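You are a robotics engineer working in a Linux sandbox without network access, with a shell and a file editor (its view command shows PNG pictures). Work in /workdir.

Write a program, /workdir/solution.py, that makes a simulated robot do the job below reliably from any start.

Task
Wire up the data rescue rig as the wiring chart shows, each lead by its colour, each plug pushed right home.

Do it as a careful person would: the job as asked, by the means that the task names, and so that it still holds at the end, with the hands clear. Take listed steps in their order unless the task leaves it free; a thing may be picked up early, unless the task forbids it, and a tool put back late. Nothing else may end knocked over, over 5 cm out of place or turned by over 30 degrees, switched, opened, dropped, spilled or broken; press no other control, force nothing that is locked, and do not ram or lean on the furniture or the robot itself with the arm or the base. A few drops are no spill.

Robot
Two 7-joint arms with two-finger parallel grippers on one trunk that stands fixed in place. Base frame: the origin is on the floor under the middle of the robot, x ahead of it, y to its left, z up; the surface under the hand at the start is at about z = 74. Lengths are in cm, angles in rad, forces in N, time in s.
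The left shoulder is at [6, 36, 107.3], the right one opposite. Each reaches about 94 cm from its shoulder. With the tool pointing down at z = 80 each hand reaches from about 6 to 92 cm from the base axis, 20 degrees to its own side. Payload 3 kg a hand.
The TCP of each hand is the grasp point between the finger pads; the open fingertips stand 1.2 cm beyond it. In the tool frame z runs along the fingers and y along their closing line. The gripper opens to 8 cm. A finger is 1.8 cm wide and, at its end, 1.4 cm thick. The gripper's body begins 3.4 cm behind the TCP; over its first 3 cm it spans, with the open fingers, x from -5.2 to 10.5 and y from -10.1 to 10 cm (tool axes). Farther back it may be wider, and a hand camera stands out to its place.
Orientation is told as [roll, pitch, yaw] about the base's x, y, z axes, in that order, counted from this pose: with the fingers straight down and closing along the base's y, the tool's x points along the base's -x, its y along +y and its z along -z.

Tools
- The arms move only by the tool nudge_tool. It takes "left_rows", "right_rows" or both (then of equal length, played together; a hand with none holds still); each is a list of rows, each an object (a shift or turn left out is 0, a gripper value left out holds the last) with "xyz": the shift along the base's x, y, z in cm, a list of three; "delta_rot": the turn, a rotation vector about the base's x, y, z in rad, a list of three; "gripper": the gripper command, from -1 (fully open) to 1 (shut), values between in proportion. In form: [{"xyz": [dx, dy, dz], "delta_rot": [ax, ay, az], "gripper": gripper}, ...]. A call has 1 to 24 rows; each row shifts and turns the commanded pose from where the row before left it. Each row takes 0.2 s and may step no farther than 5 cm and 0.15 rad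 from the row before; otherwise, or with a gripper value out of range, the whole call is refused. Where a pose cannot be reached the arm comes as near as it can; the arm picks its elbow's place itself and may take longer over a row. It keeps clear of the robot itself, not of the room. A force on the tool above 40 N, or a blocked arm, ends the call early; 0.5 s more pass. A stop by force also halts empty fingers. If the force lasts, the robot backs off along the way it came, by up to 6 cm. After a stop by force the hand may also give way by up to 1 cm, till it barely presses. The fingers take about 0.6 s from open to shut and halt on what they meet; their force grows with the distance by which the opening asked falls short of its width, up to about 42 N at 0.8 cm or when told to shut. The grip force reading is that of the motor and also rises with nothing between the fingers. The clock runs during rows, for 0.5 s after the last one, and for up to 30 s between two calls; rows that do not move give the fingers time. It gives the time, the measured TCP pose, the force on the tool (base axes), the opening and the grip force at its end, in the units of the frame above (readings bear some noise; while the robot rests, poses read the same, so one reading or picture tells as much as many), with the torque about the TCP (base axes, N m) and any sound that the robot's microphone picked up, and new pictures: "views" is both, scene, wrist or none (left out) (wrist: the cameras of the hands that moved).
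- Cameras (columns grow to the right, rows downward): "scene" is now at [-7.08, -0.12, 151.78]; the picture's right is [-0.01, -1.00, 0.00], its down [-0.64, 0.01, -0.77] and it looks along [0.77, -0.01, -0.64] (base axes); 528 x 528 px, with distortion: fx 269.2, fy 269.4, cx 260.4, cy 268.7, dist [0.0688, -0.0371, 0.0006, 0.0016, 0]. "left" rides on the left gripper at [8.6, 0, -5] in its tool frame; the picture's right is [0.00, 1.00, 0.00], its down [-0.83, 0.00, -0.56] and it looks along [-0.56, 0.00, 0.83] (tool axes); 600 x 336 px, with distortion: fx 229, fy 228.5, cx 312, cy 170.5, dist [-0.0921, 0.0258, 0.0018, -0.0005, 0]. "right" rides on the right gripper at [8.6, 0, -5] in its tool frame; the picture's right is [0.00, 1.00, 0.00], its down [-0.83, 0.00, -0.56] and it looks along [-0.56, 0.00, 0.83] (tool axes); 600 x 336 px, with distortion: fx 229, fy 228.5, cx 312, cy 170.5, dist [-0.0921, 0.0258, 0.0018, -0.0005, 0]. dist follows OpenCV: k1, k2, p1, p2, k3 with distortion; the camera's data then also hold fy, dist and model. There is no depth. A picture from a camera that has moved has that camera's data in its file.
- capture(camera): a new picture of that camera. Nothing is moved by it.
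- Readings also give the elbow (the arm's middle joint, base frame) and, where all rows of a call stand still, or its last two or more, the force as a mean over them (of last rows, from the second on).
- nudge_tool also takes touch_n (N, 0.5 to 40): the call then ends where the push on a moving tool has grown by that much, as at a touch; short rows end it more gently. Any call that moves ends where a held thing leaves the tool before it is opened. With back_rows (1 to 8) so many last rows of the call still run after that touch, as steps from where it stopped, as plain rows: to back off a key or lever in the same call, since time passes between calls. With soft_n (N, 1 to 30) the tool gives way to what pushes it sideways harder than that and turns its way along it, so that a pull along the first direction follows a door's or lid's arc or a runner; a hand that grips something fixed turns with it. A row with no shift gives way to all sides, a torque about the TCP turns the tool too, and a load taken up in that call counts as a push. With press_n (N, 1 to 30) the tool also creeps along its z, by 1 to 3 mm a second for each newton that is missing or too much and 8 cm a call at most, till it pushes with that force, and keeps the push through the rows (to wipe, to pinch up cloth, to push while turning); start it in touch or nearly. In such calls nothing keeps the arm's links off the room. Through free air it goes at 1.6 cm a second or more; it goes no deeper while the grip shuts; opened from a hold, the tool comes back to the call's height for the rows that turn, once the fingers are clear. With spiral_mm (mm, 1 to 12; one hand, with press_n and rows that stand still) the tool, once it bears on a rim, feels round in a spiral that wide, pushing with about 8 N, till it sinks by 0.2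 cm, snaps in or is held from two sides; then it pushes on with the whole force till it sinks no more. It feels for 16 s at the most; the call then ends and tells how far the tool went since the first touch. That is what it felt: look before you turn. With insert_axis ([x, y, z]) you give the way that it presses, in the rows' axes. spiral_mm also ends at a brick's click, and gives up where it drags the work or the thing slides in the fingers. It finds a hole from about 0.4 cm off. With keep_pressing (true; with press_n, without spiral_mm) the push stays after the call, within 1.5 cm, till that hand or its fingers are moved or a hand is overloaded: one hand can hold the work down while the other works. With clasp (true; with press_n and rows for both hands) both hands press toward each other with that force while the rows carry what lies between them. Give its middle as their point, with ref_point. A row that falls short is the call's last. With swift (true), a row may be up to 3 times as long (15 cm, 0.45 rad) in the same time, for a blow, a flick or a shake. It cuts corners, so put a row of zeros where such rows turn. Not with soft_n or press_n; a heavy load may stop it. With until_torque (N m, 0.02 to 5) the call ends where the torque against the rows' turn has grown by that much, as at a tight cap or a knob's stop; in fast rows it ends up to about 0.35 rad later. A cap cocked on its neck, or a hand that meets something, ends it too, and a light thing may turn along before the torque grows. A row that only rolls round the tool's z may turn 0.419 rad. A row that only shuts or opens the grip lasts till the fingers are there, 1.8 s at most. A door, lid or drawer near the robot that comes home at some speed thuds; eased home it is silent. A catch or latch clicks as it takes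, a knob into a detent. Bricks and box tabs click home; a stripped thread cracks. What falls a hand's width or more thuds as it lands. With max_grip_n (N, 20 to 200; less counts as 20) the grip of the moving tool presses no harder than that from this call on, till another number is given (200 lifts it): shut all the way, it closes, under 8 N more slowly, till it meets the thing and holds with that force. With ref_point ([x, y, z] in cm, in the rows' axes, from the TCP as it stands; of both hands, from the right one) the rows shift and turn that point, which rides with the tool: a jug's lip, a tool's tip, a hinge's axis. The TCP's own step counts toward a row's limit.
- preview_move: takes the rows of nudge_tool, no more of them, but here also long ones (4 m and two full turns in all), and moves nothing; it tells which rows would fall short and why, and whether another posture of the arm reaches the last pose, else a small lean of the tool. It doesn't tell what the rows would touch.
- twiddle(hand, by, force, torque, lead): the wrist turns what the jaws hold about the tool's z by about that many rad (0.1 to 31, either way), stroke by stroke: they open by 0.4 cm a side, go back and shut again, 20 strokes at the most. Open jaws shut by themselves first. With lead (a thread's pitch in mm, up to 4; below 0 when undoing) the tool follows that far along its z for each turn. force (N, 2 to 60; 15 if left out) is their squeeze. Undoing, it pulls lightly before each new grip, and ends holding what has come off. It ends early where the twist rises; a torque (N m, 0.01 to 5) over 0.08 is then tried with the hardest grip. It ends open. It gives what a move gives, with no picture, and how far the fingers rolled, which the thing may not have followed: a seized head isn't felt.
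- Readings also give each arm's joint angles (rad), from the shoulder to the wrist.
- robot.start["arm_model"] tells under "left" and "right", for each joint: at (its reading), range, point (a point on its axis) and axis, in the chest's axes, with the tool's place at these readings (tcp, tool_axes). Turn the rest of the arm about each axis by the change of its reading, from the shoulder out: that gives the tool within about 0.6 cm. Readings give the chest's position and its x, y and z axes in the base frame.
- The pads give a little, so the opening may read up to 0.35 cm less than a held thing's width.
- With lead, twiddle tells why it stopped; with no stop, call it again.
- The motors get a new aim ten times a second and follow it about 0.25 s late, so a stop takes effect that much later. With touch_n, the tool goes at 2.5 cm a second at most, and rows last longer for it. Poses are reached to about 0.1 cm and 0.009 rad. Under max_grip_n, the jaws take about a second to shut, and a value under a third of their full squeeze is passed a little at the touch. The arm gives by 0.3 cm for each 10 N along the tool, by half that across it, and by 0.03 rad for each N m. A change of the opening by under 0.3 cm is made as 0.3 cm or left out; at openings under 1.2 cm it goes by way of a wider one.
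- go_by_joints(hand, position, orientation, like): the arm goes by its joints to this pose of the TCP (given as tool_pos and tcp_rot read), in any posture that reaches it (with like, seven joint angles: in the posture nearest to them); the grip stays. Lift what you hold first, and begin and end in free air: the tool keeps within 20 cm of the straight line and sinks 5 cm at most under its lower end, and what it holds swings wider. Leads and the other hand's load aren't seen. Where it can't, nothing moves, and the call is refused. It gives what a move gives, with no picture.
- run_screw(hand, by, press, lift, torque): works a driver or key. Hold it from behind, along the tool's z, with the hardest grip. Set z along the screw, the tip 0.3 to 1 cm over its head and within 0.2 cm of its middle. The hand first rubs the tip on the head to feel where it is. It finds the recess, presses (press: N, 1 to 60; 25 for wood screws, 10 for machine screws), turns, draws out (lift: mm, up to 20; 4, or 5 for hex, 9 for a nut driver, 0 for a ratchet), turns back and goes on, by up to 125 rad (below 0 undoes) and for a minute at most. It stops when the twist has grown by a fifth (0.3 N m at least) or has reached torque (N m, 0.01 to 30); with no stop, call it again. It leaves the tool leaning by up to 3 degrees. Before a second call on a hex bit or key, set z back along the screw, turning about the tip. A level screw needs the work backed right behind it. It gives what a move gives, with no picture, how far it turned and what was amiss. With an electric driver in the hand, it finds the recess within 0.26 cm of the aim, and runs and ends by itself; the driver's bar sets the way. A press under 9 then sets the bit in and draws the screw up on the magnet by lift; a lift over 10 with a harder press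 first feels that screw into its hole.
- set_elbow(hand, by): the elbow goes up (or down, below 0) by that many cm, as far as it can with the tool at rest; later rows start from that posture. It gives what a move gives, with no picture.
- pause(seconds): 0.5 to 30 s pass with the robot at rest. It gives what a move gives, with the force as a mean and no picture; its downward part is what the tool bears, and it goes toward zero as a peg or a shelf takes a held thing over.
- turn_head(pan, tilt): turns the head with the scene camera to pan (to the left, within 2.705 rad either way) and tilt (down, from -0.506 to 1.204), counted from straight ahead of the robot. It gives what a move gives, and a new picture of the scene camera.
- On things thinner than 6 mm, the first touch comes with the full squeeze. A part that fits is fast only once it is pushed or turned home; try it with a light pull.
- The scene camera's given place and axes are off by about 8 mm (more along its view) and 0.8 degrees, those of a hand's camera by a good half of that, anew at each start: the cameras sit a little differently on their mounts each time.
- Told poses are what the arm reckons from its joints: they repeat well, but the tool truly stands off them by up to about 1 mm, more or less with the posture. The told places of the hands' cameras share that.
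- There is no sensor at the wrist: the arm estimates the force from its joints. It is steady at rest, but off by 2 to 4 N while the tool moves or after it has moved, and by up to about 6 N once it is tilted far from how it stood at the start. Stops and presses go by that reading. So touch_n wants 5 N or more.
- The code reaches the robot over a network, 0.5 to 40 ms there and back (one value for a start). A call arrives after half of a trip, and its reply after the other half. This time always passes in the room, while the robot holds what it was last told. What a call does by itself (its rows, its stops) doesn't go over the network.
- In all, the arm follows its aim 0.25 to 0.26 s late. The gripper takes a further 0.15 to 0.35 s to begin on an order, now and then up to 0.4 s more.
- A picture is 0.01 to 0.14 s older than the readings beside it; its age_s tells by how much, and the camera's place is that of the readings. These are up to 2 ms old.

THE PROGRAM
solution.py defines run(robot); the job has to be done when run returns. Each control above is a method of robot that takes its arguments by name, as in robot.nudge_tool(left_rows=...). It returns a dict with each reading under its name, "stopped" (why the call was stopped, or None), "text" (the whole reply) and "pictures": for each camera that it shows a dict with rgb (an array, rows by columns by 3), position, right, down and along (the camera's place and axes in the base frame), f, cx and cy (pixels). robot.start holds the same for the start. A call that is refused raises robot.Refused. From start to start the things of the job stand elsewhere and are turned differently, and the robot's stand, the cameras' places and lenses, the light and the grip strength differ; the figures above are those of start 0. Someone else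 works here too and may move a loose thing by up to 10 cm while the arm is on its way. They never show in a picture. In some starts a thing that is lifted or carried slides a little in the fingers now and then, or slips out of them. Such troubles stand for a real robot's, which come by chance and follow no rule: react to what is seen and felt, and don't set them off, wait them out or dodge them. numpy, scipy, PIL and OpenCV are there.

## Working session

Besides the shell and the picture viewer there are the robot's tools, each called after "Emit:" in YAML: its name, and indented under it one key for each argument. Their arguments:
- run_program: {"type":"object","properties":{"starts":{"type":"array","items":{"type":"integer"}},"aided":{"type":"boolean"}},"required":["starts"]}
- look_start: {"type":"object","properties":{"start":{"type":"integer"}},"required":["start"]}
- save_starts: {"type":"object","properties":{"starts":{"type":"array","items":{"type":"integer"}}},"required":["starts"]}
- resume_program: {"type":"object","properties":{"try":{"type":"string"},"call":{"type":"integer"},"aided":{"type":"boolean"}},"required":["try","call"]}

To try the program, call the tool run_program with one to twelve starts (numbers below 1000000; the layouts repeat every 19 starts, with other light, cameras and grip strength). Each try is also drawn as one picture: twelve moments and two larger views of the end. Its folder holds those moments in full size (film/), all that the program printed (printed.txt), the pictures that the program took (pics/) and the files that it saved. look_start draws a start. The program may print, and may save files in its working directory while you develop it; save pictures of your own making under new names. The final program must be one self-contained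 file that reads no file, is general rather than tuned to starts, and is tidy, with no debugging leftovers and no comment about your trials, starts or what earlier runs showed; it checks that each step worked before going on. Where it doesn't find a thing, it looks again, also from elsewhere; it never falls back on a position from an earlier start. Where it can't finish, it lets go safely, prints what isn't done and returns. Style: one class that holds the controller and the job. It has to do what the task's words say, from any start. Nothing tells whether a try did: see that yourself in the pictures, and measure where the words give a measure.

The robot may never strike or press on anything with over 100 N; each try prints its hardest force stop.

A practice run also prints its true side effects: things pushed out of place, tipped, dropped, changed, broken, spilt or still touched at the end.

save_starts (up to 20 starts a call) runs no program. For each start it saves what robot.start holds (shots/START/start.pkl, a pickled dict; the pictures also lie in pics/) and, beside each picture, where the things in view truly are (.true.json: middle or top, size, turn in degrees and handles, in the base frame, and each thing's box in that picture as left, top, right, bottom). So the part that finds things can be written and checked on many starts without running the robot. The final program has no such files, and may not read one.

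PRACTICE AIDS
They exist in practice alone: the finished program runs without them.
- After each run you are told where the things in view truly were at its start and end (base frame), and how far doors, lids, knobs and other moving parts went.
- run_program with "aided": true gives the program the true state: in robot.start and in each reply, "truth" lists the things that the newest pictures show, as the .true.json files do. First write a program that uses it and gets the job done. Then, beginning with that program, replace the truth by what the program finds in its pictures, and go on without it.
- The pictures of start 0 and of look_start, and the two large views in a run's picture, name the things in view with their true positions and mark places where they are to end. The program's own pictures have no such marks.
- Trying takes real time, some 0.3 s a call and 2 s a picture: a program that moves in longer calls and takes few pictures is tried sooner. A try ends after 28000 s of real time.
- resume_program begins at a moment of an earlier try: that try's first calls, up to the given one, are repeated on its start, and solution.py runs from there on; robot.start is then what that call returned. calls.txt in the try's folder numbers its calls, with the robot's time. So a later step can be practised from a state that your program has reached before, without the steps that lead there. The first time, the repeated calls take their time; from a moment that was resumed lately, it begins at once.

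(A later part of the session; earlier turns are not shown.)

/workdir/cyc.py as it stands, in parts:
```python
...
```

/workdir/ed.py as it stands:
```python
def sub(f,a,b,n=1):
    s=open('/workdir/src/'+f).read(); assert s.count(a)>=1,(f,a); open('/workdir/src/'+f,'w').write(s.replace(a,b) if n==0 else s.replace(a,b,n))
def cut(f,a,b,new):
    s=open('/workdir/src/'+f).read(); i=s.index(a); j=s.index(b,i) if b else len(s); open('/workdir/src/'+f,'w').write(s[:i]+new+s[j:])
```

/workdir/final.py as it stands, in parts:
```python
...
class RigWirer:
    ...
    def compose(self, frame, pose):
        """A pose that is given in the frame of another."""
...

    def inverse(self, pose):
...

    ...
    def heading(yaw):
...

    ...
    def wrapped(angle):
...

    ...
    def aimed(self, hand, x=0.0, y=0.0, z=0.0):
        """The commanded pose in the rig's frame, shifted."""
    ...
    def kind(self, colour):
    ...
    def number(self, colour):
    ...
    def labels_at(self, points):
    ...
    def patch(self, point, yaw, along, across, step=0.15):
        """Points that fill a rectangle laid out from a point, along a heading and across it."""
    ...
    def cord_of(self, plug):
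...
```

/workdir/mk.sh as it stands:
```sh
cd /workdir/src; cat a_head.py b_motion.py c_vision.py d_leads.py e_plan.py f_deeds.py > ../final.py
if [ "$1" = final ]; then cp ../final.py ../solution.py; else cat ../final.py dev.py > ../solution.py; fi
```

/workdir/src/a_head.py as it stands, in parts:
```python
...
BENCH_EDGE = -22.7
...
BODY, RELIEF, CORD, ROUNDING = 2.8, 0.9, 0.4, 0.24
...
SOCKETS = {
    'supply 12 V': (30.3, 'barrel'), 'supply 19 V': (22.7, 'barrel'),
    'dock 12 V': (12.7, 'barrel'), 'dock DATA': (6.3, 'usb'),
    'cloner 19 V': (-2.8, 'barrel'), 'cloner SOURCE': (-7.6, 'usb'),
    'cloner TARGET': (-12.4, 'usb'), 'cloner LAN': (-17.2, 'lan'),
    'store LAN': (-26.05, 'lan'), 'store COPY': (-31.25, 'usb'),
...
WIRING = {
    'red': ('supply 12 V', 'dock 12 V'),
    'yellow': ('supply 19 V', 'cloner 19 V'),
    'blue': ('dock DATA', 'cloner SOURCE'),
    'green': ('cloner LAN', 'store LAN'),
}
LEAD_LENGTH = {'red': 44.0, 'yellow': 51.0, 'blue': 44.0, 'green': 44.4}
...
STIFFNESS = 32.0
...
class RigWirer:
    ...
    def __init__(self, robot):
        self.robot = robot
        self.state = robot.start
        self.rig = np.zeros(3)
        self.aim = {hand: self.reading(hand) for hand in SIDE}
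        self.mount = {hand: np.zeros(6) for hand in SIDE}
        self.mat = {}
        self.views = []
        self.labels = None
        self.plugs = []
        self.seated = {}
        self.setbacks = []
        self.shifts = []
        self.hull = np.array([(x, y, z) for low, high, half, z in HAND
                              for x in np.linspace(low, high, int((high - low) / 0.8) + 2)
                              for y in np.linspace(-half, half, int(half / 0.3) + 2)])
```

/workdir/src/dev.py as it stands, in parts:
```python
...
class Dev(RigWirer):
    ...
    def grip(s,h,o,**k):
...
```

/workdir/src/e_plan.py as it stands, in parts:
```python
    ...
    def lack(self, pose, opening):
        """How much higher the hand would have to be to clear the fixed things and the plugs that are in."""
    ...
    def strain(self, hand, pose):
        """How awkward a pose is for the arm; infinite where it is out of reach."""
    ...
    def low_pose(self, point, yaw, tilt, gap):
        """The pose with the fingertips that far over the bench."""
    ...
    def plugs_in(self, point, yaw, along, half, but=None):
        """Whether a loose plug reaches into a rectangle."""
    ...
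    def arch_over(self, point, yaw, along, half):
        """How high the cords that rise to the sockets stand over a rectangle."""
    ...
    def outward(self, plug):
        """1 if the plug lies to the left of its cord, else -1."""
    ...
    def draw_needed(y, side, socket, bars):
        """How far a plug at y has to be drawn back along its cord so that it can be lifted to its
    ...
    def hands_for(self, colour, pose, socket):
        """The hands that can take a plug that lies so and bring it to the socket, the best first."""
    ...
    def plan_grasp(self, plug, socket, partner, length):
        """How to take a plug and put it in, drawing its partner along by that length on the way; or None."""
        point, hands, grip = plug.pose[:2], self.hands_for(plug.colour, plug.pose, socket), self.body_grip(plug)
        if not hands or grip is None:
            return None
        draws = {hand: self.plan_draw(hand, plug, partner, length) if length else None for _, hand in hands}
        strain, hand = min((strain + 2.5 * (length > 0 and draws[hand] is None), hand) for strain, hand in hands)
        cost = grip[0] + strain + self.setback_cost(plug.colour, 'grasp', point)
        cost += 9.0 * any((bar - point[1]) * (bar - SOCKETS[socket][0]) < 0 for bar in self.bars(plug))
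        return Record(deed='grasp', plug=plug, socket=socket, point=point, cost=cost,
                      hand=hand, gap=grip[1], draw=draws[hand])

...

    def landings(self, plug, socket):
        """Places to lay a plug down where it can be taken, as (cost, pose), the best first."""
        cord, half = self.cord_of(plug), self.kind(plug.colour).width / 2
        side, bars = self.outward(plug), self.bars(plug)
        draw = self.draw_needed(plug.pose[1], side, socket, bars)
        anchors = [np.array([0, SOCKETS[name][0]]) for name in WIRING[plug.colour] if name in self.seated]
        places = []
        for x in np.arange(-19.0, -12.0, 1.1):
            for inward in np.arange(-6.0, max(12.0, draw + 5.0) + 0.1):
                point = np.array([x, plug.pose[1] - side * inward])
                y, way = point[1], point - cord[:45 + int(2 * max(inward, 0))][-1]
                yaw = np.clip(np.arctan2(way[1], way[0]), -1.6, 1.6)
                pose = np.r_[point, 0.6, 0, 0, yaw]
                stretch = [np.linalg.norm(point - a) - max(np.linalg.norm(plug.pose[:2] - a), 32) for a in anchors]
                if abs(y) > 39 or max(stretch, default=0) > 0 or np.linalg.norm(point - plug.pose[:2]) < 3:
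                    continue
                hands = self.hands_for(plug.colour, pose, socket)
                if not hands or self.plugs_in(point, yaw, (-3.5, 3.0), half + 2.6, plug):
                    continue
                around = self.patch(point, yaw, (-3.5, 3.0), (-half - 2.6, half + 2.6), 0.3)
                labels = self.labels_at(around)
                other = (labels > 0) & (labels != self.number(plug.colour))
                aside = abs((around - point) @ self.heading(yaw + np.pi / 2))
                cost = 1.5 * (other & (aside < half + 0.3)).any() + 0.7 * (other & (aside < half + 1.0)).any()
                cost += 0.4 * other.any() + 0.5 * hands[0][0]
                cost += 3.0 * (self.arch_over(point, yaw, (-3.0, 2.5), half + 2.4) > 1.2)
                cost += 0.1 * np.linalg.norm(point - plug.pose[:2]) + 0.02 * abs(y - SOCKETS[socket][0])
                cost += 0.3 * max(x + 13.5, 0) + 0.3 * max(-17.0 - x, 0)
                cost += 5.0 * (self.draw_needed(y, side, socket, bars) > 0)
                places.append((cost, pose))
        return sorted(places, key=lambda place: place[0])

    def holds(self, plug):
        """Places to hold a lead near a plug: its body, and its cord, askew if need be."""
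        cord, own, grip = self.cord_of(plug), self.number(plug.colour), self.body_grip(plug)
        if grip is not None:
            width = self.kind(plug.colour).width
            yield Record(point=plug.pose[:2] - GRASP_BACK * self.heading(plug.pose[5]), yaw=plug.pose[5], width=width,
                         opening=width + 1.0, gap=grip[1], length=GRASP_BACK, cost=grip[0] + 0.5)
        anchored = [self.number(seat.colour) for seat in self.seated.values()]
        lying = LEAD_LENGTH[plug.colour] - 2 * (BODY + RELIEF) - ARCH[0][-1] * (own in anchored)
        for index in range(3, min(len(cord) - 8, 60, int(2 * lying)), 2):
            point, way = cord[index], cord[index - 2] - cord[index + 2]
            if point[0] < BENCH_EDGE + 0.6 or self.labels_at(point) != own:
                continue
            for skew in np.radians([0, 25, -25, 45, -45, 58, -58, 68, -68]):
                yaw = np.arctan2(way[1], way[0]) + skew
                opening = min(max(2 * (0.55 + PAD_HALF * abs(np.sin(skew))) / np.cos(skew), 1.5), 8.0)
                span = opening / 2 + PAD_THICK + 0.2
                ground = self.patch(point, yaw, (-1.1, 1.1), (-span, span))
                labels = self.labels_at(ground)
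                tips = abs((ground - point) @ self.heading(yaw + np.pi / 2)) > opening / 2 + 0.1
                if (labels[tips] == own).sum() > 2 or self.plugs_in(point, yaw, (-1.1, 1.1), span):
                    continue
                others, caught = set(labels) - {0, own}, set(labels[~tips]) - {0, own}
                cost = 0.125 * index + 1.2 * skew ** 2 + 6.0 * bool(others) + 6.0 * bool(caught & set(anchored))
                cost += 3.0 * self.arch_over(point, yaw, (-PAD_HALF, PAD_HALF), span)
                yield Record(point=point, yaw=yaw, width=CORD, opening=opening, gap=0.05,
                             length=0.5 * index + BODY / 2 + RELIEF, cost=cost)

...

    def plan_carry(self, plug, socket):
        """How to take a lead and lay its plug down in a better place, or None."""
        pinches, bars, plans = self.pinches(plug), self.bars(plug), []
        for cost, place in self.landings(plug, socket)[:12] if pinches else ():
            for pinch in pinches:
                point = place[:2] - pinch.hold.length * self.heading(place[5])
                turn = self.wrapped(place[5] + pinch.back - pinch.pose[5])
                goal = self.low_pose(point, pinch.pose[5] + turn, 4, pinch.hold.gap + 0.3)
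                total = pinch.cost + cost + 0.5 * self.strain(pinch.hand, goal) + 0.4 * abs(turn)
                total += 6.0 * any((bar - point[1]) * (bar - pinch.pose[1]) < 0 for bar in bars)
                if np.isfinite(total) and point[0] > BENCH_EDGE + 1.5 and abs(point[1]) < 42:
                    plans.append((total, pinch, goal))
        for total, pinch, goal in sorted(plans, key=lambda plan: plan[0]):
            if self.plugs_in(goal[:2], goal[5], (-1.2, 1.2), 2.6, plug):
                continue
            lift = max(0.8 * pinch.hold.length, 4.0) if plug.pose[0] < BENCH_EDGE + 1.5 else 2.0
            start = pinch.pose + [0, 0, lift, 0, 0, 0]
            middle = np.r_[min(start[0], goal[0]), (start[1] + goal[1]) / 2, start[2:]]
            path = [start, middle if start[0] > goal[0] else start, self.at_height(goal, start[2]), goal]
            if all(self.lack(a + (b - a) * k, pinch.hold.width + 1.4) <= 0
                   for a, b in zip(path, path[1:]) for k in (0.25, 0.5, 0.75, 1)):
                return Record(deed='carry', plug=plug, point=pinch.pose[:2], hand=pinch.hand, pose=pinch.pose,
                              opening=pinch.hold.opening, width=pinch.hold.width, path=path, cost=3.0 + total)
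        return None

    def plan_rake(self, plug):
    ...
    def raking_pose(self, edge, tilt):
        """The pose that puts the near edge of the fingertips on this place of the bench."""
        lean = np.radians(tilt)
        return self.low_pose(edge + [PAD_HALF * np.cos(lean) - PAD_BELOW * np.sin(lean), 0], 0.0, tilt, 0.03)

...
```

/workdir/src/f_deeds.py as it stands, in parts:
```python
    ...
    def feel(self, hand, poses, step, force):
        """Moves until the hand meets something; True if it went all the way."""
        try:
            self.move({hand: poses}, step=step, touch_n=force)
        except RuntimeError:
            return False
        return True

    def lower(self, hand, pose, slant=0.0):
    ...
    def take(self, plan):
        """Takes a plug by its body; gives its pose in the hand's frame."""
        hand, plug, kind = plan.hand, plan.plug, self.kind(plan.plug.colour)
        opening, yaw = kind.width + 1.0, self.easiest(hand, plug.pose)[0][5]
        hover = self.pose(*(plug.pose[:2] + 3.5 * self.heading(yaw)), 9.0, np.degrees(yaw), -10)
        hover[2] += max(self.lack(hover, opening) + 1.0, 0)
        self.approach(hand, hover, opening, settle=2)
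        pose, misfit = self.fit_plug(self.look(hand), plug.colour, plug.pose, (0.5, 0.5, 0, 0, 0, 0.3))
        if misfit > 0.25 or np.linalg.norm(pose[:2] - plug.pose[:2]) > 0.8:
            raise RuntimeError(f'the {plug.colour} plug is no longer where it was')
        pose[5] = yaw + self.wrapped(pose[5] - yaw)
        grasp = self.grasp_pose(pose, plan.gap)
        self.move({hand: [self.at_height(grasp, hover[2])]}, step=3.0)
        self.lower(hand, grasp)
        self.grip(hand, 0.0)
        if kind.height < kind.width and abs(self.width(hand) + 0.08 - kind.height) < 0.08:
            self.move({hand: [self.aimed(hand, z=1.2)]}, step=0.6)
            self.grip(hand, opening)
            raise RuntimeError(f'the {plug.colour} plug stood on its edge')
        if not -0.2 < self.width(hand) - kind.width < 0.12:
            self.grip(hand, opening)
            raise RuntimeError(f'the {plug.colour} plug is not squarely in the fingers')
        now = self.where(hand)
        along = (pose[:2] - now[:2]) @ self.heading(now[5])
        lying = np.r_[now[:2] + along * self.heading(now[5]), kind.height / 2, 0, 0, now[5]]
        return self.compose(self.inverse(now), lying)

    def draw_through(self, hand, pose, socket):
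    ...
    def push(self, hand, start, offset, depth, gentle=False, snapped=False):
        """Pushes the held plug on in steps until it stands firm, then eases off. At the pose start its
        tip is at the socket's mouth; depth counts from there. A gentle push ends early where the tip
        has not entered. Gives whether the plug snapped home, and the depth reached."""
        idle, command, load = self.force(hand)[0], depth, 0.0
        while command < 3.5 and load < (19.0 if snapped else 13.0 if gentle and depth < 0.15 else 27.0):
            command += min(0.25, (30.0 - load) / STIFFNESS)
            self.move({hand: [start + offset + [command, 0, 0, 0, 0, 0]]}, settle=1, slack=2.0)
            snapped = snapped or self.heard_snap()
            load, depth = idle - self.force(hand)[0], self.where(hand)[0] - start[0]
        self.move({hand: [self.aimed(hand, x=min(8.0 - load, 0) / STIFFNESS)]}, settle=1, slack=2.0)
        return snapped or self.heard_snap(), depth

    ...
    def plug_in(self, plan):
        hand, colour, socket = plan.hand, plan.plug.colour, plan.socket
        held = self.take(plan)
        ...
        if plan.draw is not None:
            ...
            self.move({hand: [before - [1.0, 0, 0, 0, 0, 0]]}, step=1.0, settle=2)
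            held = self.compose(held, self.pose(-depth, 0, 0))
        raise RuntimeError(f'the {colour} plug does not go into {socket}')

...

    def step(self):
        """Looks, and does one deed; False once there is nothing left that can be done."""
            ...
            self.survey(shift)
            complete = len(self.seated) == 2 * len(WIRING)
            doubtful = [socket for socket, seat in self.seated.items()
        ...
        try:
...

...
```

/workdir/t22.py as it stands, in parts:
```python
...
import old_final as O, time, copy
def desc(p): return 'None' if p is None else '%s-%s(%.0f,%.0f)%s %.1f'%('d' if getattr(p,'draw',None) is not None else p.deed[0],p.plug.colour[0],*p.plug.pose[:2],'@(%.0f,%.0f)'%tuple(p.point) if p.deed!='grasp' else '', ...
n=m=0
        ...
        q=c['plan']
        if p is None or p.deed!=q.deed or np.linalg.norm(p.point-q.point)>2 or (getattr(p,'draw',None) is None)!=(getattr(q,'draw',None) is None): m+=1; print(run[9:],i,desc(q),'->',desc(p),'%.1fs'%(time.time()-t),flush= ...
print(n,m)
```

View /workdir/v/a.png

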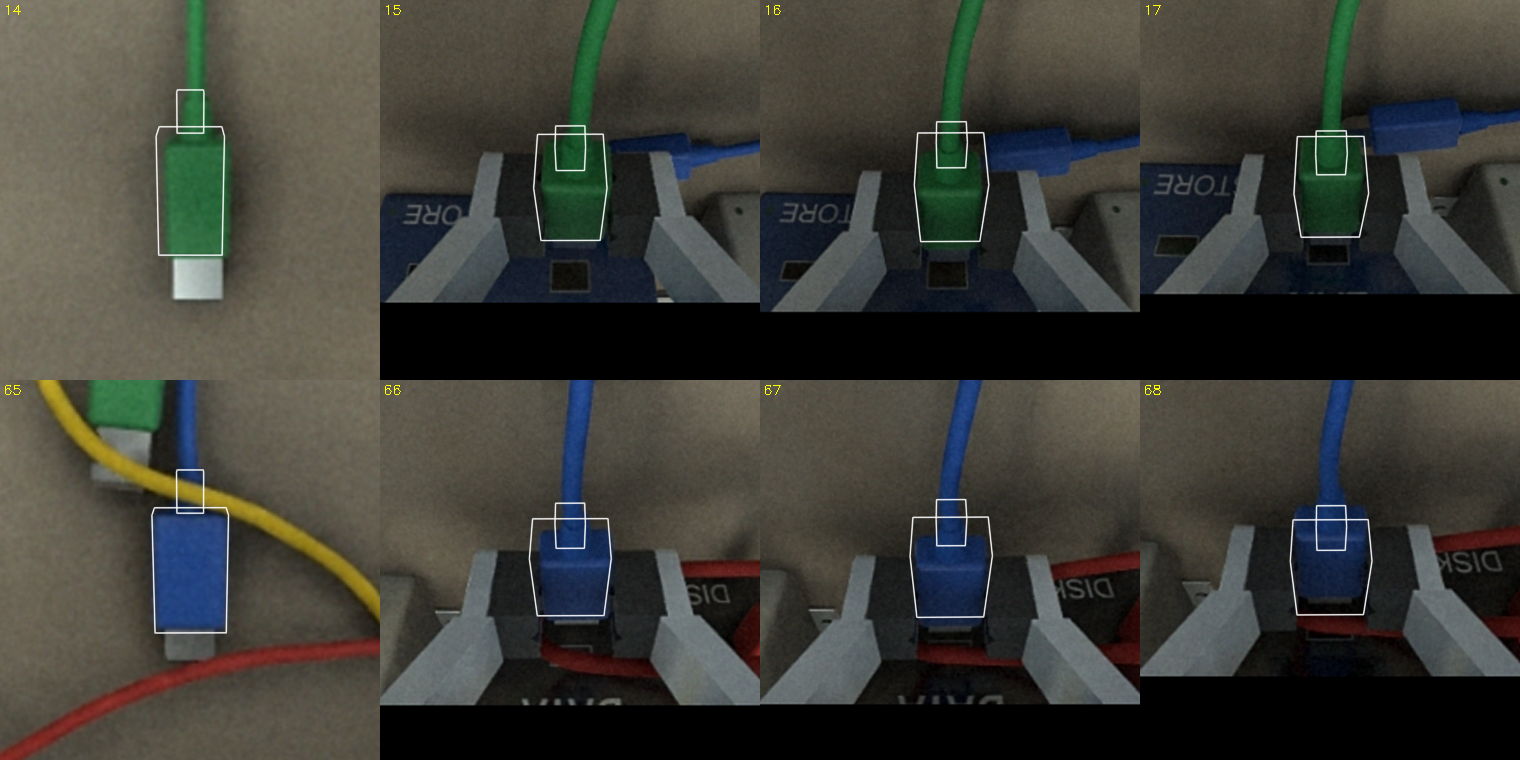

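```bash
cd /workdir; sed -n 347,375p runs/015_start62/log.txt | cut -c1-150; grep -h "nudge" runs/015_start62/calls.txt | sed -n 18,32p | cut -c1-220
```

```text
   fit pic 74 green guess [-12.64 -27.03   0.65   0.     0.   -24.84] -> [-12.55 -27.03   0.65   0.     0.   -25.11] 0.09
     507.3 right [-12.91 -26.94   8.88  -0.11  -6.13 -25.15] lag [0.04 0.06 0.12] F [3. 3. 0.] 2.46 [ 0.5  0.2 -0.3  2.6  0.1  0.2  0.5]  
     508.4 right [-12.92 -27.     3.95  -0.17  -6.13 -25.15] lag [0.05 0.12 0.09] F [1. 3. 0.] 2.46 [ 0.4  0.4 -0.2  2.6  0.2  0.1  0.4]  
     511.0 right [-12.86 -26.84   1.43  -0.17  -6.13 -25.15] lag [0.04 0.08 0.1 ] F [1. 2. 1.] 2.46 [ 0.3  0.5 -0.2  2.6  0.2  0.   0.4]  
     grip right 1.43 38.0  
     522.5 right [-16.02 -41.08  11.39  -0.23  -6.19 -89.84] lag [0.02 0.08 0.1 ] F [1. 2. 0.] 1.4 [ 0.5  0.1 -0.7  2.7 -0.1  0.4  1.5]  
     526.6 right [-11.08 -26.15   9.87  -0.17  -6.02  -0.17] lag [0.08 0.1  0.13] F [ 2.  3. -1.] 1.4 [ 0.5  0.2 -0.3  2.6  0.2  0.3 -0. ]  
     531.5 right [ -7.1  -26.15   3.87  -0.29  -6.53  -0.06] lag [0.04 0.1  0.11] F [-0.  3. -1.] 1.4 [ 0.3  0.5 -0.2  2.4  0.3  0.2 -0.1]  
   fit pic 75 green guess [ -6.74 -26.15   3.09  -0.11  -0.4   -0.07] -> [ -6.74 -26.01   3.09  -0.11  -0.4   -0.07] 0.07
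   fit pic 75 green guess [ -6.74 -26.15   3.09  -0.11  -0.4   -0.07] -> [ -6.74 -26.01   3.05  -0.11  -2.61  -0.07] 0.07
     532.9 right [ -4.57 -26.32   3.9   -0.29  -6.53  -0.06] lag [0.01 0.13 0.08] F [-1.  4. -1.] 1.4 [ 0.3  0.5 -0.2  2.3  0.3  0.2 -0.1]  
     534.2 right [ -3.98 -26.19   4.01  -0.29  -6.53  -0.06] lag [0.03 0.13 0.05] F [-0.  4. -2.] 1.4 [ 0.3  0.5 -0.2  2.3  0.3  0.2 -0.1]  
   start push [ -3.06 -26.19   3.98  -0.17  -6.13   0.  ]
     535.1 right [ -3.73 -26.19   3.97  -0.29  -6.53  -0.06] lag [0.03 0.13 0.07] F [ 0.  4. -1.] 1.4 [ 0.3  0.5 -0.2  2.3  0.3  0.2 -0.1]  
     536.0 right [ -3.56 -26.21   3.95  -0.29  -6.53  -0.06] lag [0.11 0.15 0.09] F [ 0.  4. -1.] 1.4 [ 0.3  0.5 -0.2  2.3  0.3  0.2 -0.1]  
     537.0 right [ -3.25 -26.2    3.96  -0.29  -6.53  -0.06] lag [0.05 0.14 0.08] F [ 0.  3. -1.] 1.4 [ 0.3  0.5 -0.2  2.3  0.3  0.2 -0.1]  
     537.9 right [ -3.   -26.19   3.95  -0.29  -6.53  -0.06] lag [0.05 0.13 0.09] F [ 1.  4. -1.] 1.4 [ 0.3  0.5 -0.2  2.3  0.3  0.3 -0.1]  
     538.8 right [ -2.81 -26.22   3.87  -0.34  -6.3   -0.06] lag [0.11 0.16 0.17] F [-1.  4. -3.] 1.4 [ 0.3  0.5 -0.2  2.3  0.3  0.3 -0.1]  
     539.8 right [ -2.63 -26.19   3.9   -0.34  -6.3   -0.06] lag [0.18 0.13 0.14] F [-4.  4. -2.] 1.4 [ 0.3  0.5 -0.2  2.2  0.3  0.3 -0.1]  
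     540.7 right [ -2.42 -26.21   3.87  -0.23  -6.3   -0.06] lag [0.22 0.15 0.17] F [-5.  4. -2.] 1.4 [ 0.3  0.5 -0.2  2.2  0.3  0.3 -0.1]  
     541.6 right [ -2.36 -26.19   3.9   -0.17  -6.07  -0.06] lag [0.41 0.13 0.14] F [-11.   3.  -1.] 1.4 [ 0.3  0.5 -0.2  2.2  0.3  0.3 -0.1]  
     542.5 right [ -2.23 -26.2    3.91  -0.11  -6.02  -0.06] lag [0.53 0.14 0.13] F [-17.   3.   4.] 1.4 [ 0.3  0.5 -0.2  2.2  0.3  0.3 -0.1]  
     543.5 right [ -2.16 -26.2    3.93  -0.06  -5.9   -0.06] lag [0.71 0.14 0.11] F [-21.   3.   5.] 1.4 [ 0.3  0.5 -0.2  2.2  0.3  0.3 -0.1]  
     544.4 right [ -1.73 -26.18   3.93  -0.17  -5.9   -0.06] lag [0.53 0.12 0.11] F [-14.   4.   3.] 1.4 [ 0.3  0.6 -0.2  2.2  0.3  0.3 -0.1] snap 
     545.3 right [ -1.72 -26.18   3.94  -0.23  -5.79  -0.06] lag [0.77 0.12 0.1 ] F [-21.   4.   5.] 1.4 [ 0.3  0.6 -0.2  2.2  0.3  0.3 -0.1]  
     546.2 right [ -1.72 -26.18   3.93  -0.23  -6.02  -0.06] lag [0.37 0.12 0.11] F [-9.  4.  1.] 1.4 [ 0.3  0.6 -0.2  2.2  0.3  0.3 -0.1]  
   push (True, np.float64(1.339234059395052))
     grip right 2.52 0.0  
     549.5 right [ -1.42 -26.16  15.91  -0.17  -6.42  -0.06] lag [0.07 0.1  0.09] F [ 1.  1. -0.] 2.52 [ 0.4  0.3 -0.3  2.2  0.1  0.5 -0. ]  
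34 44.1 s nudge_tool
35 45.0 s nudge_tool
36 45.9 s nudge_tool
37 46.8 s nudge_tool
38 47.8 s nudge_tool
39 48.7 s nudge_tool
40 49.6 s nudge_tool
41 50.5 s nudge_tool
42 51.5 s nudge_tool
43 52.4 s nudge_tool
44 53.3 s nudge_tool
45 54.3 s nudge_tool
46 55.2 s nudge_tool
47 56.9 s nudge_tool
49 58.2 s nudge_tool
```

```bash
cd /workdir; cat > t25.py <<'E'
import glob,re,numpy as np
np.set_printoptions(precision=2,suppress=True,linewidth=200)
# per push: force-vs-depth, lateral shifts
for f in sorted(glob.glob('runs/01[345]_*/log.txt')):
    L=open(f).read().split('\n'); out=[]
    for i,l in enumerate(L):
        if l.startswith('  PLAN'): col=l.split()[2]
        if 'start push' in l and not any('again' in k for k in L[i-7:i]):
            st=np.array(re.search(r'\[(.*)\]',l).group(1).split(),float); R=[]
            for k in L[i+1:]:
                if k.startswith('   push'): ok='True' in k; break
                g=re.findall(r'\[(.*?)\]',k)
                if len(g)>=3: R.append(np.r_[np.array(g[0].split(),float)[:3]-st[:3],np.array(g[2].split(),float)])
            R=np.array(R)
            if col=='green': out.append('%s dz%+.2f dy%+.2f'%('.' if ok else 'X',R[np.argmin(abs(R[:,0]-0.55)),2]-R[1,2],R[np.argmin(abs(R[:,0]-0.55)),1]-R[1,1]))
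    print(f[5:16],' | '.join(out))
E
python t25.py
```

```text
013_start28 
013_start29 
013_start30 
013_start31 
013_start32 
013_start33 
013_start34 
013_start35 
013_start36 
013_start37 
014_start39 . dz-0.03 dy+0.00 | . dz-0.03 dy-0.02
014_start40 . dz-0.04 dy-0.06 | . dz-0.02 dy+0.02
014_start44 . dz-0.02 dy-0.02 | . dz-0.09 dy+0.04
014_start46 . dz+0.02 dy-0.02 | . dz+0.05 dy+0.02
014_start47 . dz-0.03 dy+0.05 | . dz+0.02 dy+0.02
014_start53 . dz-0.02 dy-0.05 | . dz-0.06 dy+0.05
014_start55 . dz+0.09 dy-0.03 | . dz+0.02 dy+0.02
014_start56 . dz+0.00 dy-0.04 | . dz-0.04 dy+0.01
015_start57 . dz+0.01 dy-0.02 | . dz+0.00 dy+0.02
015_start58 . dz-0.07 dy+0.09 | . dz-0.07 dy+0.07
015_start59 . dz-0.11 dy-0.02 | . dz-0.06 dy+0.09
015_start60 . dz-0.11 dy+0.01 | . dz-0.01 dy+0.02
015_start61 . dz-0.09 dy+0.04 | . dz-0.10 dy+0.07
015_start62 X dz-0.06 dy-0.04 | X dz+0.04 dy-0.03 | X dz-0.04 dy-0.01 | X dz+0.03 dy-0.02 | . dz-0.08 dy+0.00 | . dz+0.00 dy-0.02
015_start63 . dz-0.03 dy+0.01 | . dz-0.03 dy-0.02
015_start64 . dz-0.04 dy+0.01 | . dz-0.08 dy+0.05
015_start65 . dz-0.01 dy-0.09 | . dz-0.01 dy+0.01
015_start75 . dz-0.05 dy+0.02 | . dz+0.01 dy-0.05
```

```bash
cd /workdir; cat > t25.py <<'E'
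import glob,re,numpy as np,collections,sys
np.set_printoptions(precision=2,suppress=True,linewidth=200)
S=collections.defaultdict(list)
for f in sorted(glob.glob('runs/%s_*/log.txt'%sys.argv[1])):
    L=open(f).read().split('\n')
    for i,l in enumerate(L):
        if l.startswith('  PLAN'): col=l.split()[2]
        if 'start push' in l and not any('again' in k for k in L[i-7:i]):
            st=np.array(re.search(r'\[(.*)\]',l).group(1).split(),float); R=[]; ok=False
            for k in L[i+1:]:
                if k.startswith('   push'): break
                if 'snap' in k: ok=True; break
                g=re.findall(r'\[(.*?)\]',k)
                if len(g)>=3: R.append(np.r_[np.array(g[0].split(),float)[:3]-st[:3],np.array(g[2].split(),float)])
            R=np.array(R)
            if ok and len(R)>3: S[col].append((R[0,3]-R[-1,3],R[-1,0],R[-1,2]-R[1,2],R[-1,1]-R[1,1]))
for c,v in S.items():
    v=np.array(v); print(c,len(v),'last load before snap',np.percentile(v[:,0],[0,10,50,90,100]),'depth',np.percentile(v[:,1],[0,10,50,90,100]),'dz %.3f+-%.3f'%(v[:,2].mean(),v[:,2].std()), 'corr',np.corrcoef(v[:,0],v[:,2])[0,1].round(2))
E
python t25.py '01[45]'; grep -h "stopped" runs/015_*/log.txt | cut -c1-200
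```

```text
green 36 last load before snap [ 9. 11. 13. 16. 21.] depth [0.87 0.9  0.94 1.07 1.34] dz -0.020+-0.043 corr -0.14
yellow 37 last load before snap [ 9.  11.6 14.  15.4 17. ] depth [0.3  0.37 0.48 0.66 0.79] dz -0.005+-0.045 corr 0.17
red 36 last load before snap [ 9. 12. 14. 16. 24.] depth [0.21 0.35 0.51 0.65 0.72] dz -0.002+-0.047 corr -0.01
blue 36 last load before snap [11.  11.5 15.  17.  22. ] depth [0.34 0.43 0.57 0.66 0.78] dz 0.009+-0.042 corr 0.16
     242.0 right [ -3.99 -20.08   1.48   0.17 -16.21   0.01] lag [0. 0. 0.] F [-3.  1. -1.] 0.99 [ 0.7  0.7 -0.2  2.2  0.1  0.1  0.5]  stopped in row 11 (right hand): the force on the tool passed its 
     281.2 right [ -2.13  -7.49   1.46  -0.06 -15.93  -0.17] lag [0. 0. 0.] F [-0.  3. -0.] 0.0 [ 0.5  0.7 -0.1  2.1 -0.3  0.1  0.7]  stopped in row 11 (right hand): the force on the tool passed its l
     492.3 right [-13.38   6.31   3.02   0.11  -5.79   0.12] lag [0. 0. 0.] F [1. 2. 2.] 1.57 [ 0.8  0.6 -0.1  2.1 -0.1  0.3  0.8]  stopped in row 2 (right hand): the force on the tool changed by as m
     248.6 right [-10.71 -21.13   1.64   0.    -3.78 117.44] lag [0. 0. 0.] F [ 2. -1.  5.] 1.52 [ 0.2  0.5  0.1  2.4  0.1  0.3 -1.9]  stopped in row 11 (right hand): the force on the tool changed by 
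     320.0 left [ -4.02  16.33   1.62  -0.11 -22.8   -0.04] lag [0. 0. 0.] F [-3. -0.  1.] 0.0 [ 0.5  0.6 -0.2  2.3 -0.  -0.2  0.4]  stopped in row 3 (left hand): the force on the tool changed by as m
     320.7 left [ -3.83  16.34   1.49  -0.11 -23.03  -0.04] lag [0. 0. 0.] F [ 0. -0.  2.] 0.0 [ 0.5  0.7 -0.2  2.3 -0.  -0.2  0.4]  stopped in row 1 (left hand): the force on the tool passed its limi
  TROUBLE stopped in row 1 (left hand): the force on the tool passed its limit at 40 N (the readings are from after the stop); the commanded pose is now the measured one
```

```bash
cd /workdir; python cyc.py 015_start75 8 37 && python - <<'E'
import cv2
im=cv2.imread('/workdir/v/cyc.png'); print(im.shape)
E
```

```text
(1760, 1518, 3)
```

View /workdir/v/cyc.png

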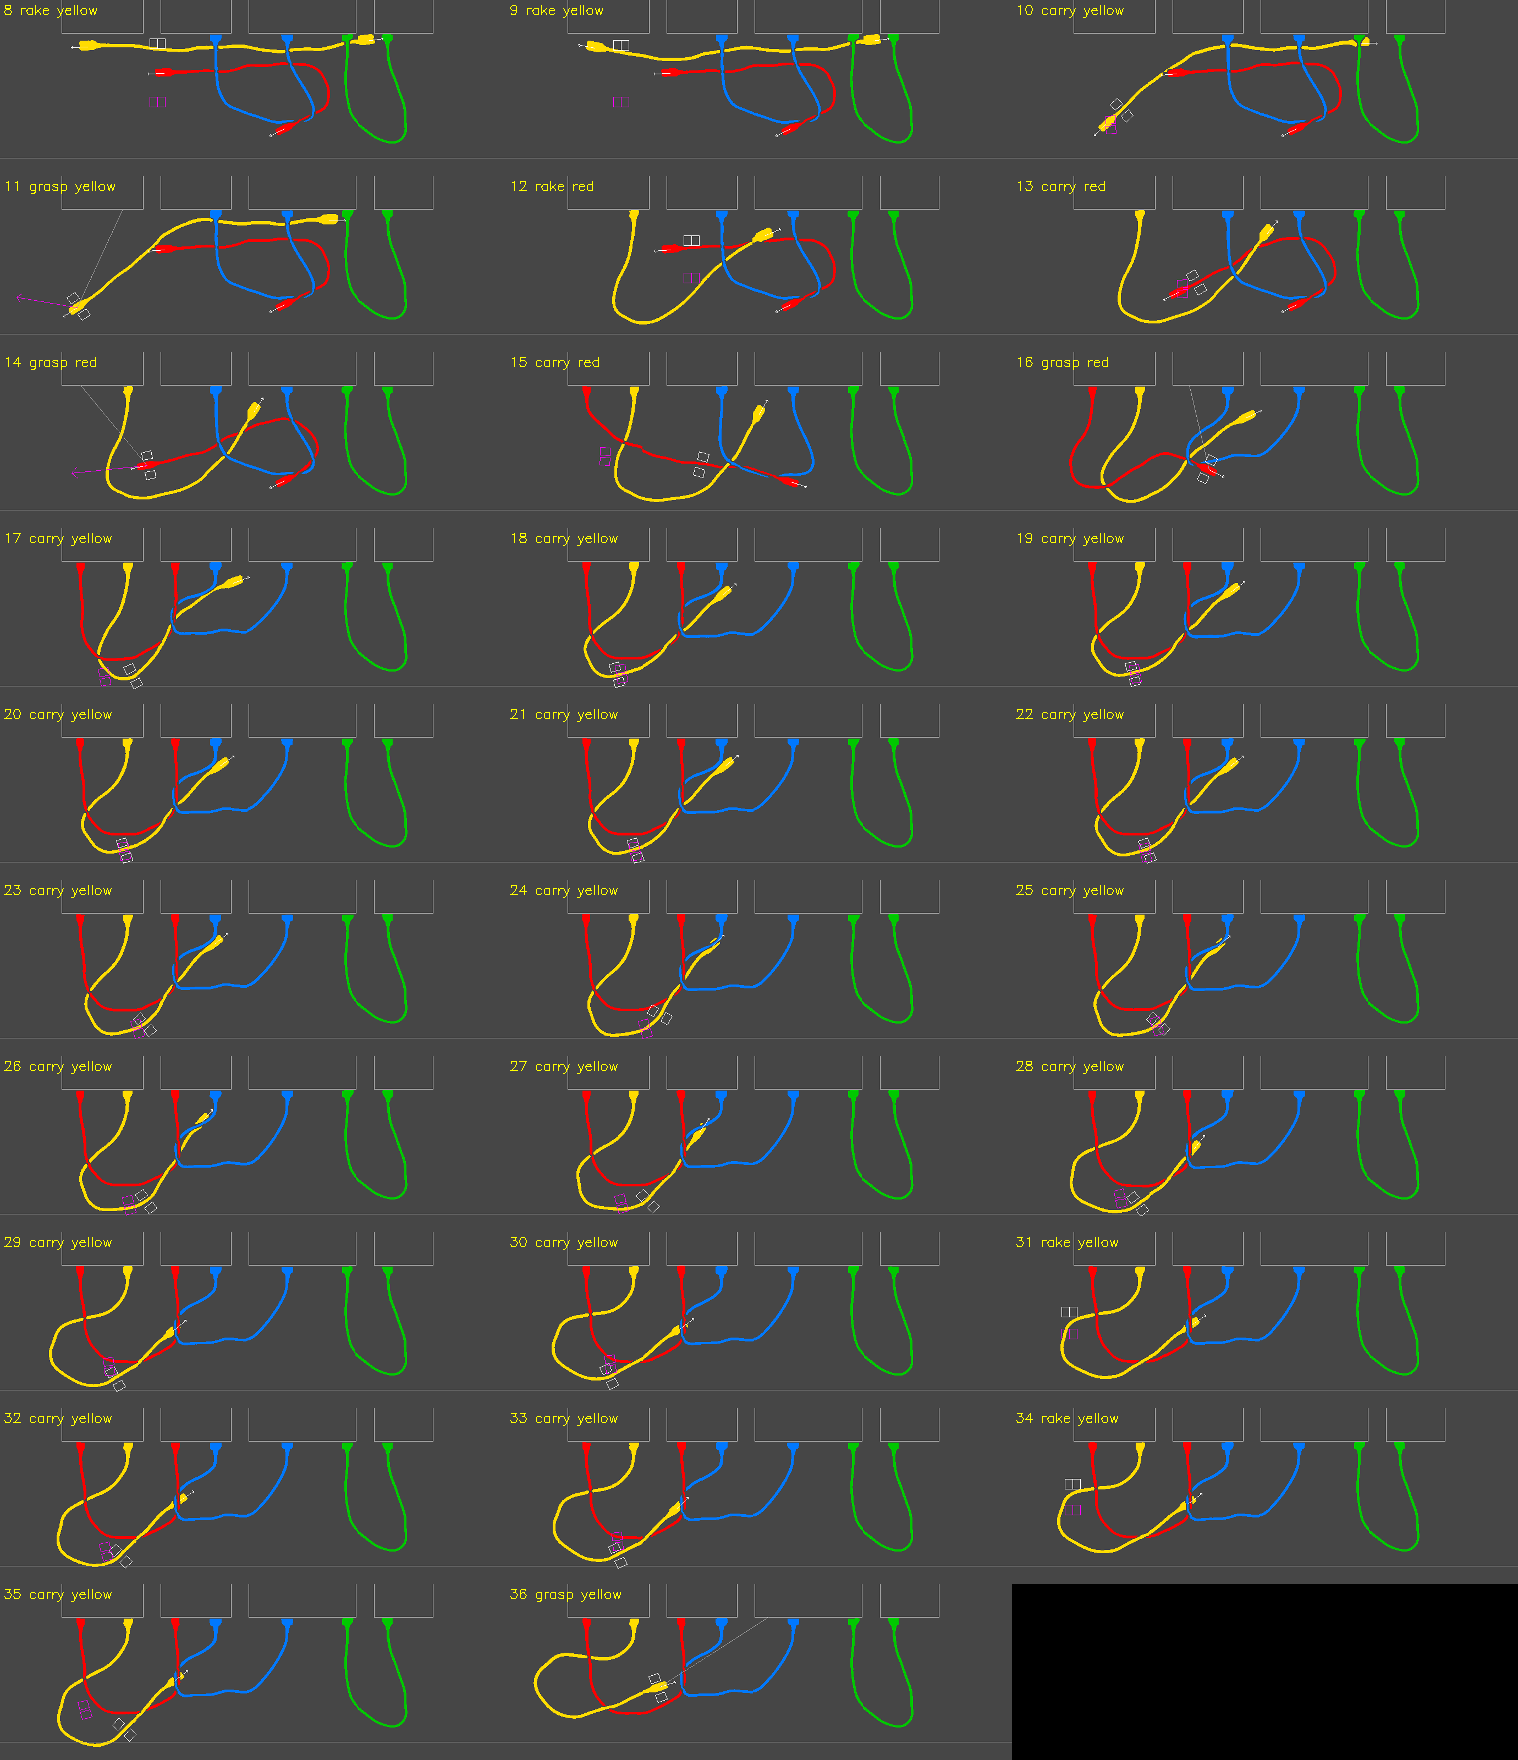

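```bash
cd /workdir; cat > e1.py <<'E'
from ed import *
cut('e_plan.py',"    def landings(self","    def holds(self",'''    def landings(self, plug, socket):
        """Places to lay a plug down where it can be taken, as (cost, pose), the best first. It lies there
        in line with the rest of its cord, or with the way it was dragged."""
        cord, half = self.cord_of(plug), self.kind(plug.colour).width / 2
        side, bars = self.outward(plug), self.bars(plug)
        draw = self.draw_needed(plug.pose[1], side, socket, bars)
        anchors = [np.array([0, SOCKETS[name][0]]) for name in WIRING[plug.colour] if name in self.seated]
        poses = []
        for x in np.arange(-19.0, -12.0, 1.1):
            for inward in np.arange(-6.0, max(16.0, draw + 5.0) + 0.1):
                point = np.array([x, plug.pose[1] - side * inward])
                way, back = point - cord[:45 + int(2 * max(inward, 0))][-1], plug.pose[:2] - point
                stretch = [np.linalg.norm(point - a) - max(np.linalg.norm(plug.pose[:2] - a), 32) for a in anchors]
                if abs(point[1]) <= 39 and max(stretch, default=0) <= 0 and np.linalg.norm(back) >= 3:
                    poses.append((np.r_[point, 0.6, 0, 0, np.clip(np.arctan2(way[1], way[0]), -1.6, 1.6)], 0.0))
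                    if back @ self.heading(plug.pose[5]) > -2.0:
                        poses.append((np.r_[point, 0.6, 0, 0, np.arctan2(back[1], back[0])], 1.0))
        places = []
        for pose, cost in poses:
            point, yaw, hands = pose[:2], pose[5], self.hands_for(plug.colour, pose, socket)
            if not hands or self.plugs_in(point, yaw, (-3.5, 3.0), half + 2.6, plug):
                continue
            around = self.patch(point, yaw, (-3.5, 3.0), (-half - 2.6, half + 2.6), 0.3)
            labels = self.labels_at(around)
            other = (labels > 0) & (labels != self.number(plug.colour))
            aside = abs((around - point) @ self.heading(yaw + np.pi / 2))
            cost += 1.5 * (other & (aside < half + 0.3)).any() + 0.7 * (other & (aside < half + 1.0)).any()
            cost += 0.4 * other.any() + 3.0 * (self.arch_over(point, yaw, (-3.0, 2.5), half + 2.4) > 1.2)
            cost += 0.1 * np.linalg.norm(point - plug.pose[:2]) + 0.02 * abs(point[1] - SOCKETS[socket][0])
            cost += 0.3 * max(point[0] + 13.5, 0) + 0.3 * max(-17.0 - point[0], 0) + 0.5 * hands[0][0]
            cost += 5.0 * (self.draw_needed(point[1], side, socket, bars) > 0)
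            places.append((cost, pose))
        return sorted(places, key=lambda place: place[0])

''')
cut('e_plan.py',"    def plan_carry(self","            if self.plugs_in(goal[:2]",'''    def plan_carry(self, plug, socket):
        """How to take a lead and lay its plug down in a better place, or None. A plug goes along
        with a hold near it, and only trails behind a far one."""
        pinches, bars, plans = self.pinches(plug), self.bars(plug), []
        anchors = [np.array([-BODY - RELIEF, SOCKETS[name][0]]) for name in WIRING[plug.colour] if name in self.seated]
        for cost, place in self.landings(plug, socket) if pinches else ():
            back = plug.pose[:2] - place[:2]
            astray = np.linalg.norm(back - max(back @ self.heading(place[5]), 0) * self.heading(place[5]))
            for pinch in pinches:
                length = pinch.hold.length
                point = place[:2] - length * self.heading(place[5])
                if point[0] < BENCH_EDGE + (-7.0 if anchors and length > 9.0 else 1.5) or abs(point[1]) > 42:
                    continue
                if any(np.linalg.norm(point - anchor) > LEAD_LENGTH[plug.colour] - length - 5.0 for anchor in anchors):
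                    continue
                turn = self.wrapped(place[5] + pinch.back - pinch.pose[5])
                total = pinch.cost + cost + 0.4 * abs(turn) + astray * max(length - 7.0, 0) / 15
                total += 6.0 * any((bar - point[1]) * (bar - pinch.pose[1]) < 0 for bar in bars)
                plans.append((total, pinch, point, turn))
        options = []
        for total, pinch, point, turn in sorted(plans, key=lambda plan: plan[0])[:400]:
            goal = self.low_pose(point, pinch.pose[5] + turn, 4, pinch.hold.gap + 0.3)
            options.append((total + 0.5 * self.strain(pinch.hand, goal), pinch, goal))
        for total, pinch, goal in sorted(options, key=lambda option: option[0]):
''')
sub('e_plan.py',"            if self.plugs_in(goal[:2], goal[5]","            if np.isinf(total) or self.plugs_in(goal[:2], goal[5]")
sub('e_plan.py',"0.0, tilt, 0.03)","0.0, tilt, 0.06)")
# a cord over the tip
sub('e_plan.py',"""        return Record(deed='grasp', plug=plug, socket=socket, point=point, cost=cost,
                      hand=hand, gap=grip[1], draw=draws[hand])""","""        tip, half = (0.8, BODY / 2 + self.kind(plug.colour).tip + 0.5), self.kind(plug.colour).width / 2
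        covered = set(self.labels_at(self.patch(point, plug.pose[5], tip, (-half, half)))) - {0, self.number(plug.colour)}
        covered = bool(covered) or self.arch_over(point, plug.pose[5], tip, half) > 0
        return Record(deed='grasp', plug=plug, socket=socket, point=point, cost=cost + 1.5 * covered,
                      hand=hand, gap=grip[1], draw=draws[hand], covered=covered)""")
sub('f_deeds.py',"""        return self.compose(self.inverse(now), lying)
""","""        clear = self.aimed(hand, *(-2.5 * self.heading(now[5])), 0.3)
        if plan.covered and self.lack(clear, kind.width) <= 0:
            self.feel(hand, [self.aimed(hand, z=0.3), clear], 0.5, 10.0)
        return self.compose(self.inverse(now), lying)
""")
sub('f_deeds.py',"""(19.0 if snapped else 13.0 if gentle and depth < 0.15 else 27.0):
            command += min(0.25, (30.0 - load) / STIFFNESS)""","""(19.0 if snapped else 32.0 if depth > 0.3 else 13.0 if gentle and depth < 0.15 else 27.0):
            command += min(0.25, (34.0 - load) / STIFFNESS)""")
sub('f_deeds.py',"held = self.compose(held, self.pose(-depth, 0, 0))","held = self.compose(held, self.pose(-depth * (depth < 0.3), 0, 0))")
sub('f_deeds.py',"""            complete = len(""","""            self.review()
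            complete = len(""")
sub('f_deeds.py',"""    def step(self):""","""    def review(self):
        \"\"\"Counts the last shift as a setback if it has left its plug where it was.\"\"\"
        plan, self.last_shift = self.last_shift, None
        if plan is not None and any(plug.colour == plan.plug.colour and np.linalg.norm((plug.pose - plan.plug.pose)[:2]) < 2.0
                                    for plug in self.plugs):
            self.setbacks.append((plan.plug.colour, plan.deed, plan.point))

    def step(self):""")
sub('f_deeds.py',"""            raise
        return True""","""            raise
        self.last_shift = None if plan.deed == 'grasp' else plan
        return True""")
sub('a_head.py',"        self.shifts = []\n","        self.shifts = []\n        self.last_shift = None\n")
E
python e1.py; bash mk.sh; sed -i "s/(p.point) if p.deed!='grasp' else ''/(p.point)+('>(%.0f,%.0f)'%tuple(p.path[-1][:2]) if p.deed=='carry' else '') if p.deed!='grasp' else ''/; s/or np.linalg.norm(p.point-q.point)>2 or/or np.linalg.norm(p.point-q.point)>2 or p.deed=='carry' and np.linalg.norm(p.path[-1][:2]-q.path[-1][:2])>2 or/" t22.py; (python t22.py 015_start75 015_start59 015_start57 > v/a.txt 2>&1 &  python t22.py 015_start58 015_start60 015_start61 015_start62 015_start63 015_start64 015_start65 014_start40 > v/b.txt 2>&1; wait); cat v/a.txt v/b.txt
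```

```text
75 8 r-y(-3,29)@(-3,16) 10.7 -> r-y(-3,29)@(-3,10) 10.6 1.4s
75 15 c-r(-18,-7)@(-14,9)>(-13,27) 8.5 -> c-y(-5,-1)@(-9,1)>(-14,0) 5.1 1.7s
75 17 c-y(-4,3)@(-21,21)>(-21,26) 10.3 -> r-y(-4,3)@(-7,9) 11.3 1.4s
75 18 c-y(-6,5)@(-21,25)>(-21,24) 10.7 -> c-y(-6,5)@(-10,10)>(-18,5) 12.3 1.4s
75 19 c-y(-6,5)@(-21,23)>(-21,23) 11.3 -> c-y(-6,5)@(-9,10)>(-18,5) 19.8 1.5s
75 20 c-y(-5,5)@(-21,22)>(-21,22) 12.2 -> c-y(-5,5)@(-10,10)>(-18,6) 20.1 1.5s
75 21 c-y(-5,5)@(-21,21)>(-21,22) 12.7 -> c-y(-5,5)@(-21,21)>(-22,29) 20.7 1.4s
75 22 c-y(-5,5)@(-21,20)>(-21,21) 13.3 -> c-y(-5,5)@(-21,20)>(-22,27) 21.1 1.3s
75 23 c-y(-6,6)@(-20,19)>(-21,20) 14.0 -> c-y(-6,6)@(-20,19)>(-29,20) 20.3 1.3s
75 24 c-y(-6,7)@(-18,17)>(-21,20) 19.9 -> c-y(-6,7)@(-20,18)>(-29,29) 17.8 1.3s
75 25 c-y(-6,8)@(-20,18)>(-21,19) 15.1 -> c-y(-6,8)@(-20,18)>(-22,33) 16.3 1.4s
75 26 c-y(-6,8)@(-20,18)>(-21,22) 15.9 -> c-y(-6,8)@(-20,18)>(-28,28) 19.3 1.3s
75 27 c-y(-8,10)@(-20,19)>(-21,24) 16.1 -> c-y(-8,10)@(-20,19)>(-23,29) 17.1 1.3s
75 28 c-y(-11,12)@(-21,22)>(-20,25) 16.4 -> c-y(-11,12)@(-20,21)>(-20,29) 17.5 1.2s
75 29 c-y(-12,13)@(-21,24)>(-18,25) 16.8 -> c-y(-12,13)@(-21,24)>(-15,32) 17.1 1.3s
75 30 c-y(-12,13)@(-20,26)>(-18,26) 18.2 -> c-y(-12,13)@(-20,25)>(-21,29) 19.7 1.3s
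75 32 c-y(-11,12)@(-21,23)>(-20,26) 18.8 -> c-y(-11,12)@(-20,22)>(-19,29) 20.4 1.3s
75 33 c-y(-12,14)@(-21,25)>(-18,25) 19.2 -> c-y(-12,14)@(-20,23)>(-15,28) 20.2 1.3s
59 10 c-b(-3,-4)@(-18,-3)>(-20,-22) 8.9 -> c-g(-13,-13)@(-15,-16)>(-14,-20) 3.9 1.6s
62 19
58 3 g-y(-18,-15) 1.9 -> g-y(-12,35) 0.2 1.4s
60 4 g-b(-11,-14) 1.6 -> d-g(-15,-25) 2.1 1.4s
60 7 g-g(-10,-12) 3.0 -> r-r(-7,35)@(-7,32) 5.0 1.3s
61 2 c-r(-6,24)@(-8,20)>(-18,26) 6.3 -> c-r(-6,24)@(-8,20)>(-20,30) 6.2 1.8s
63 6 c-b(-7,9)@(-10,8)>(-17,1) 5.5 -> c-b(-7,9)@(-10,8)>(-21,7) 5.4 1.9s
40 10 c-b(-14,-20)@(-17,-19)>(-17,-11) 4.6 -> c-g(-13,-19)@(-16,-22)>(-13,-28) 5.1 1.5s
40 12 c-b(-2,-4)@(-6,-9)>(-19,-13) 10.1 -> c-b(-2,-4)@(-14,-4)>(-25,-10) 8.6 1.3s
40 13 c-b(-2,-4)@(-9,-10)>(-21,-15) 11.3 -> c-b(-2,-4)@(-14,-4)>(-25,-8) 9.4 1.3s
40 37 c-b(-2,-3)@(-6,-8)>(-21,-12) 81.7 -> c-b(-2,-3)@(-16,-3)>(-27,-10) 29.1 1.3s
40 38 c-b(-2,-4)@(-6,-3)>(-17,-9) 35.7 -> c-b(-2,-4)@(-16,-3)>(-27,-10) 29.9 1.2s
40 40 c-y(-4,9)@(-5,-0)>(-14,15) 8.6 -> c-y(-4,9)@(-5,-0)>(-23,14) 12.0 1.4s
112 11
```

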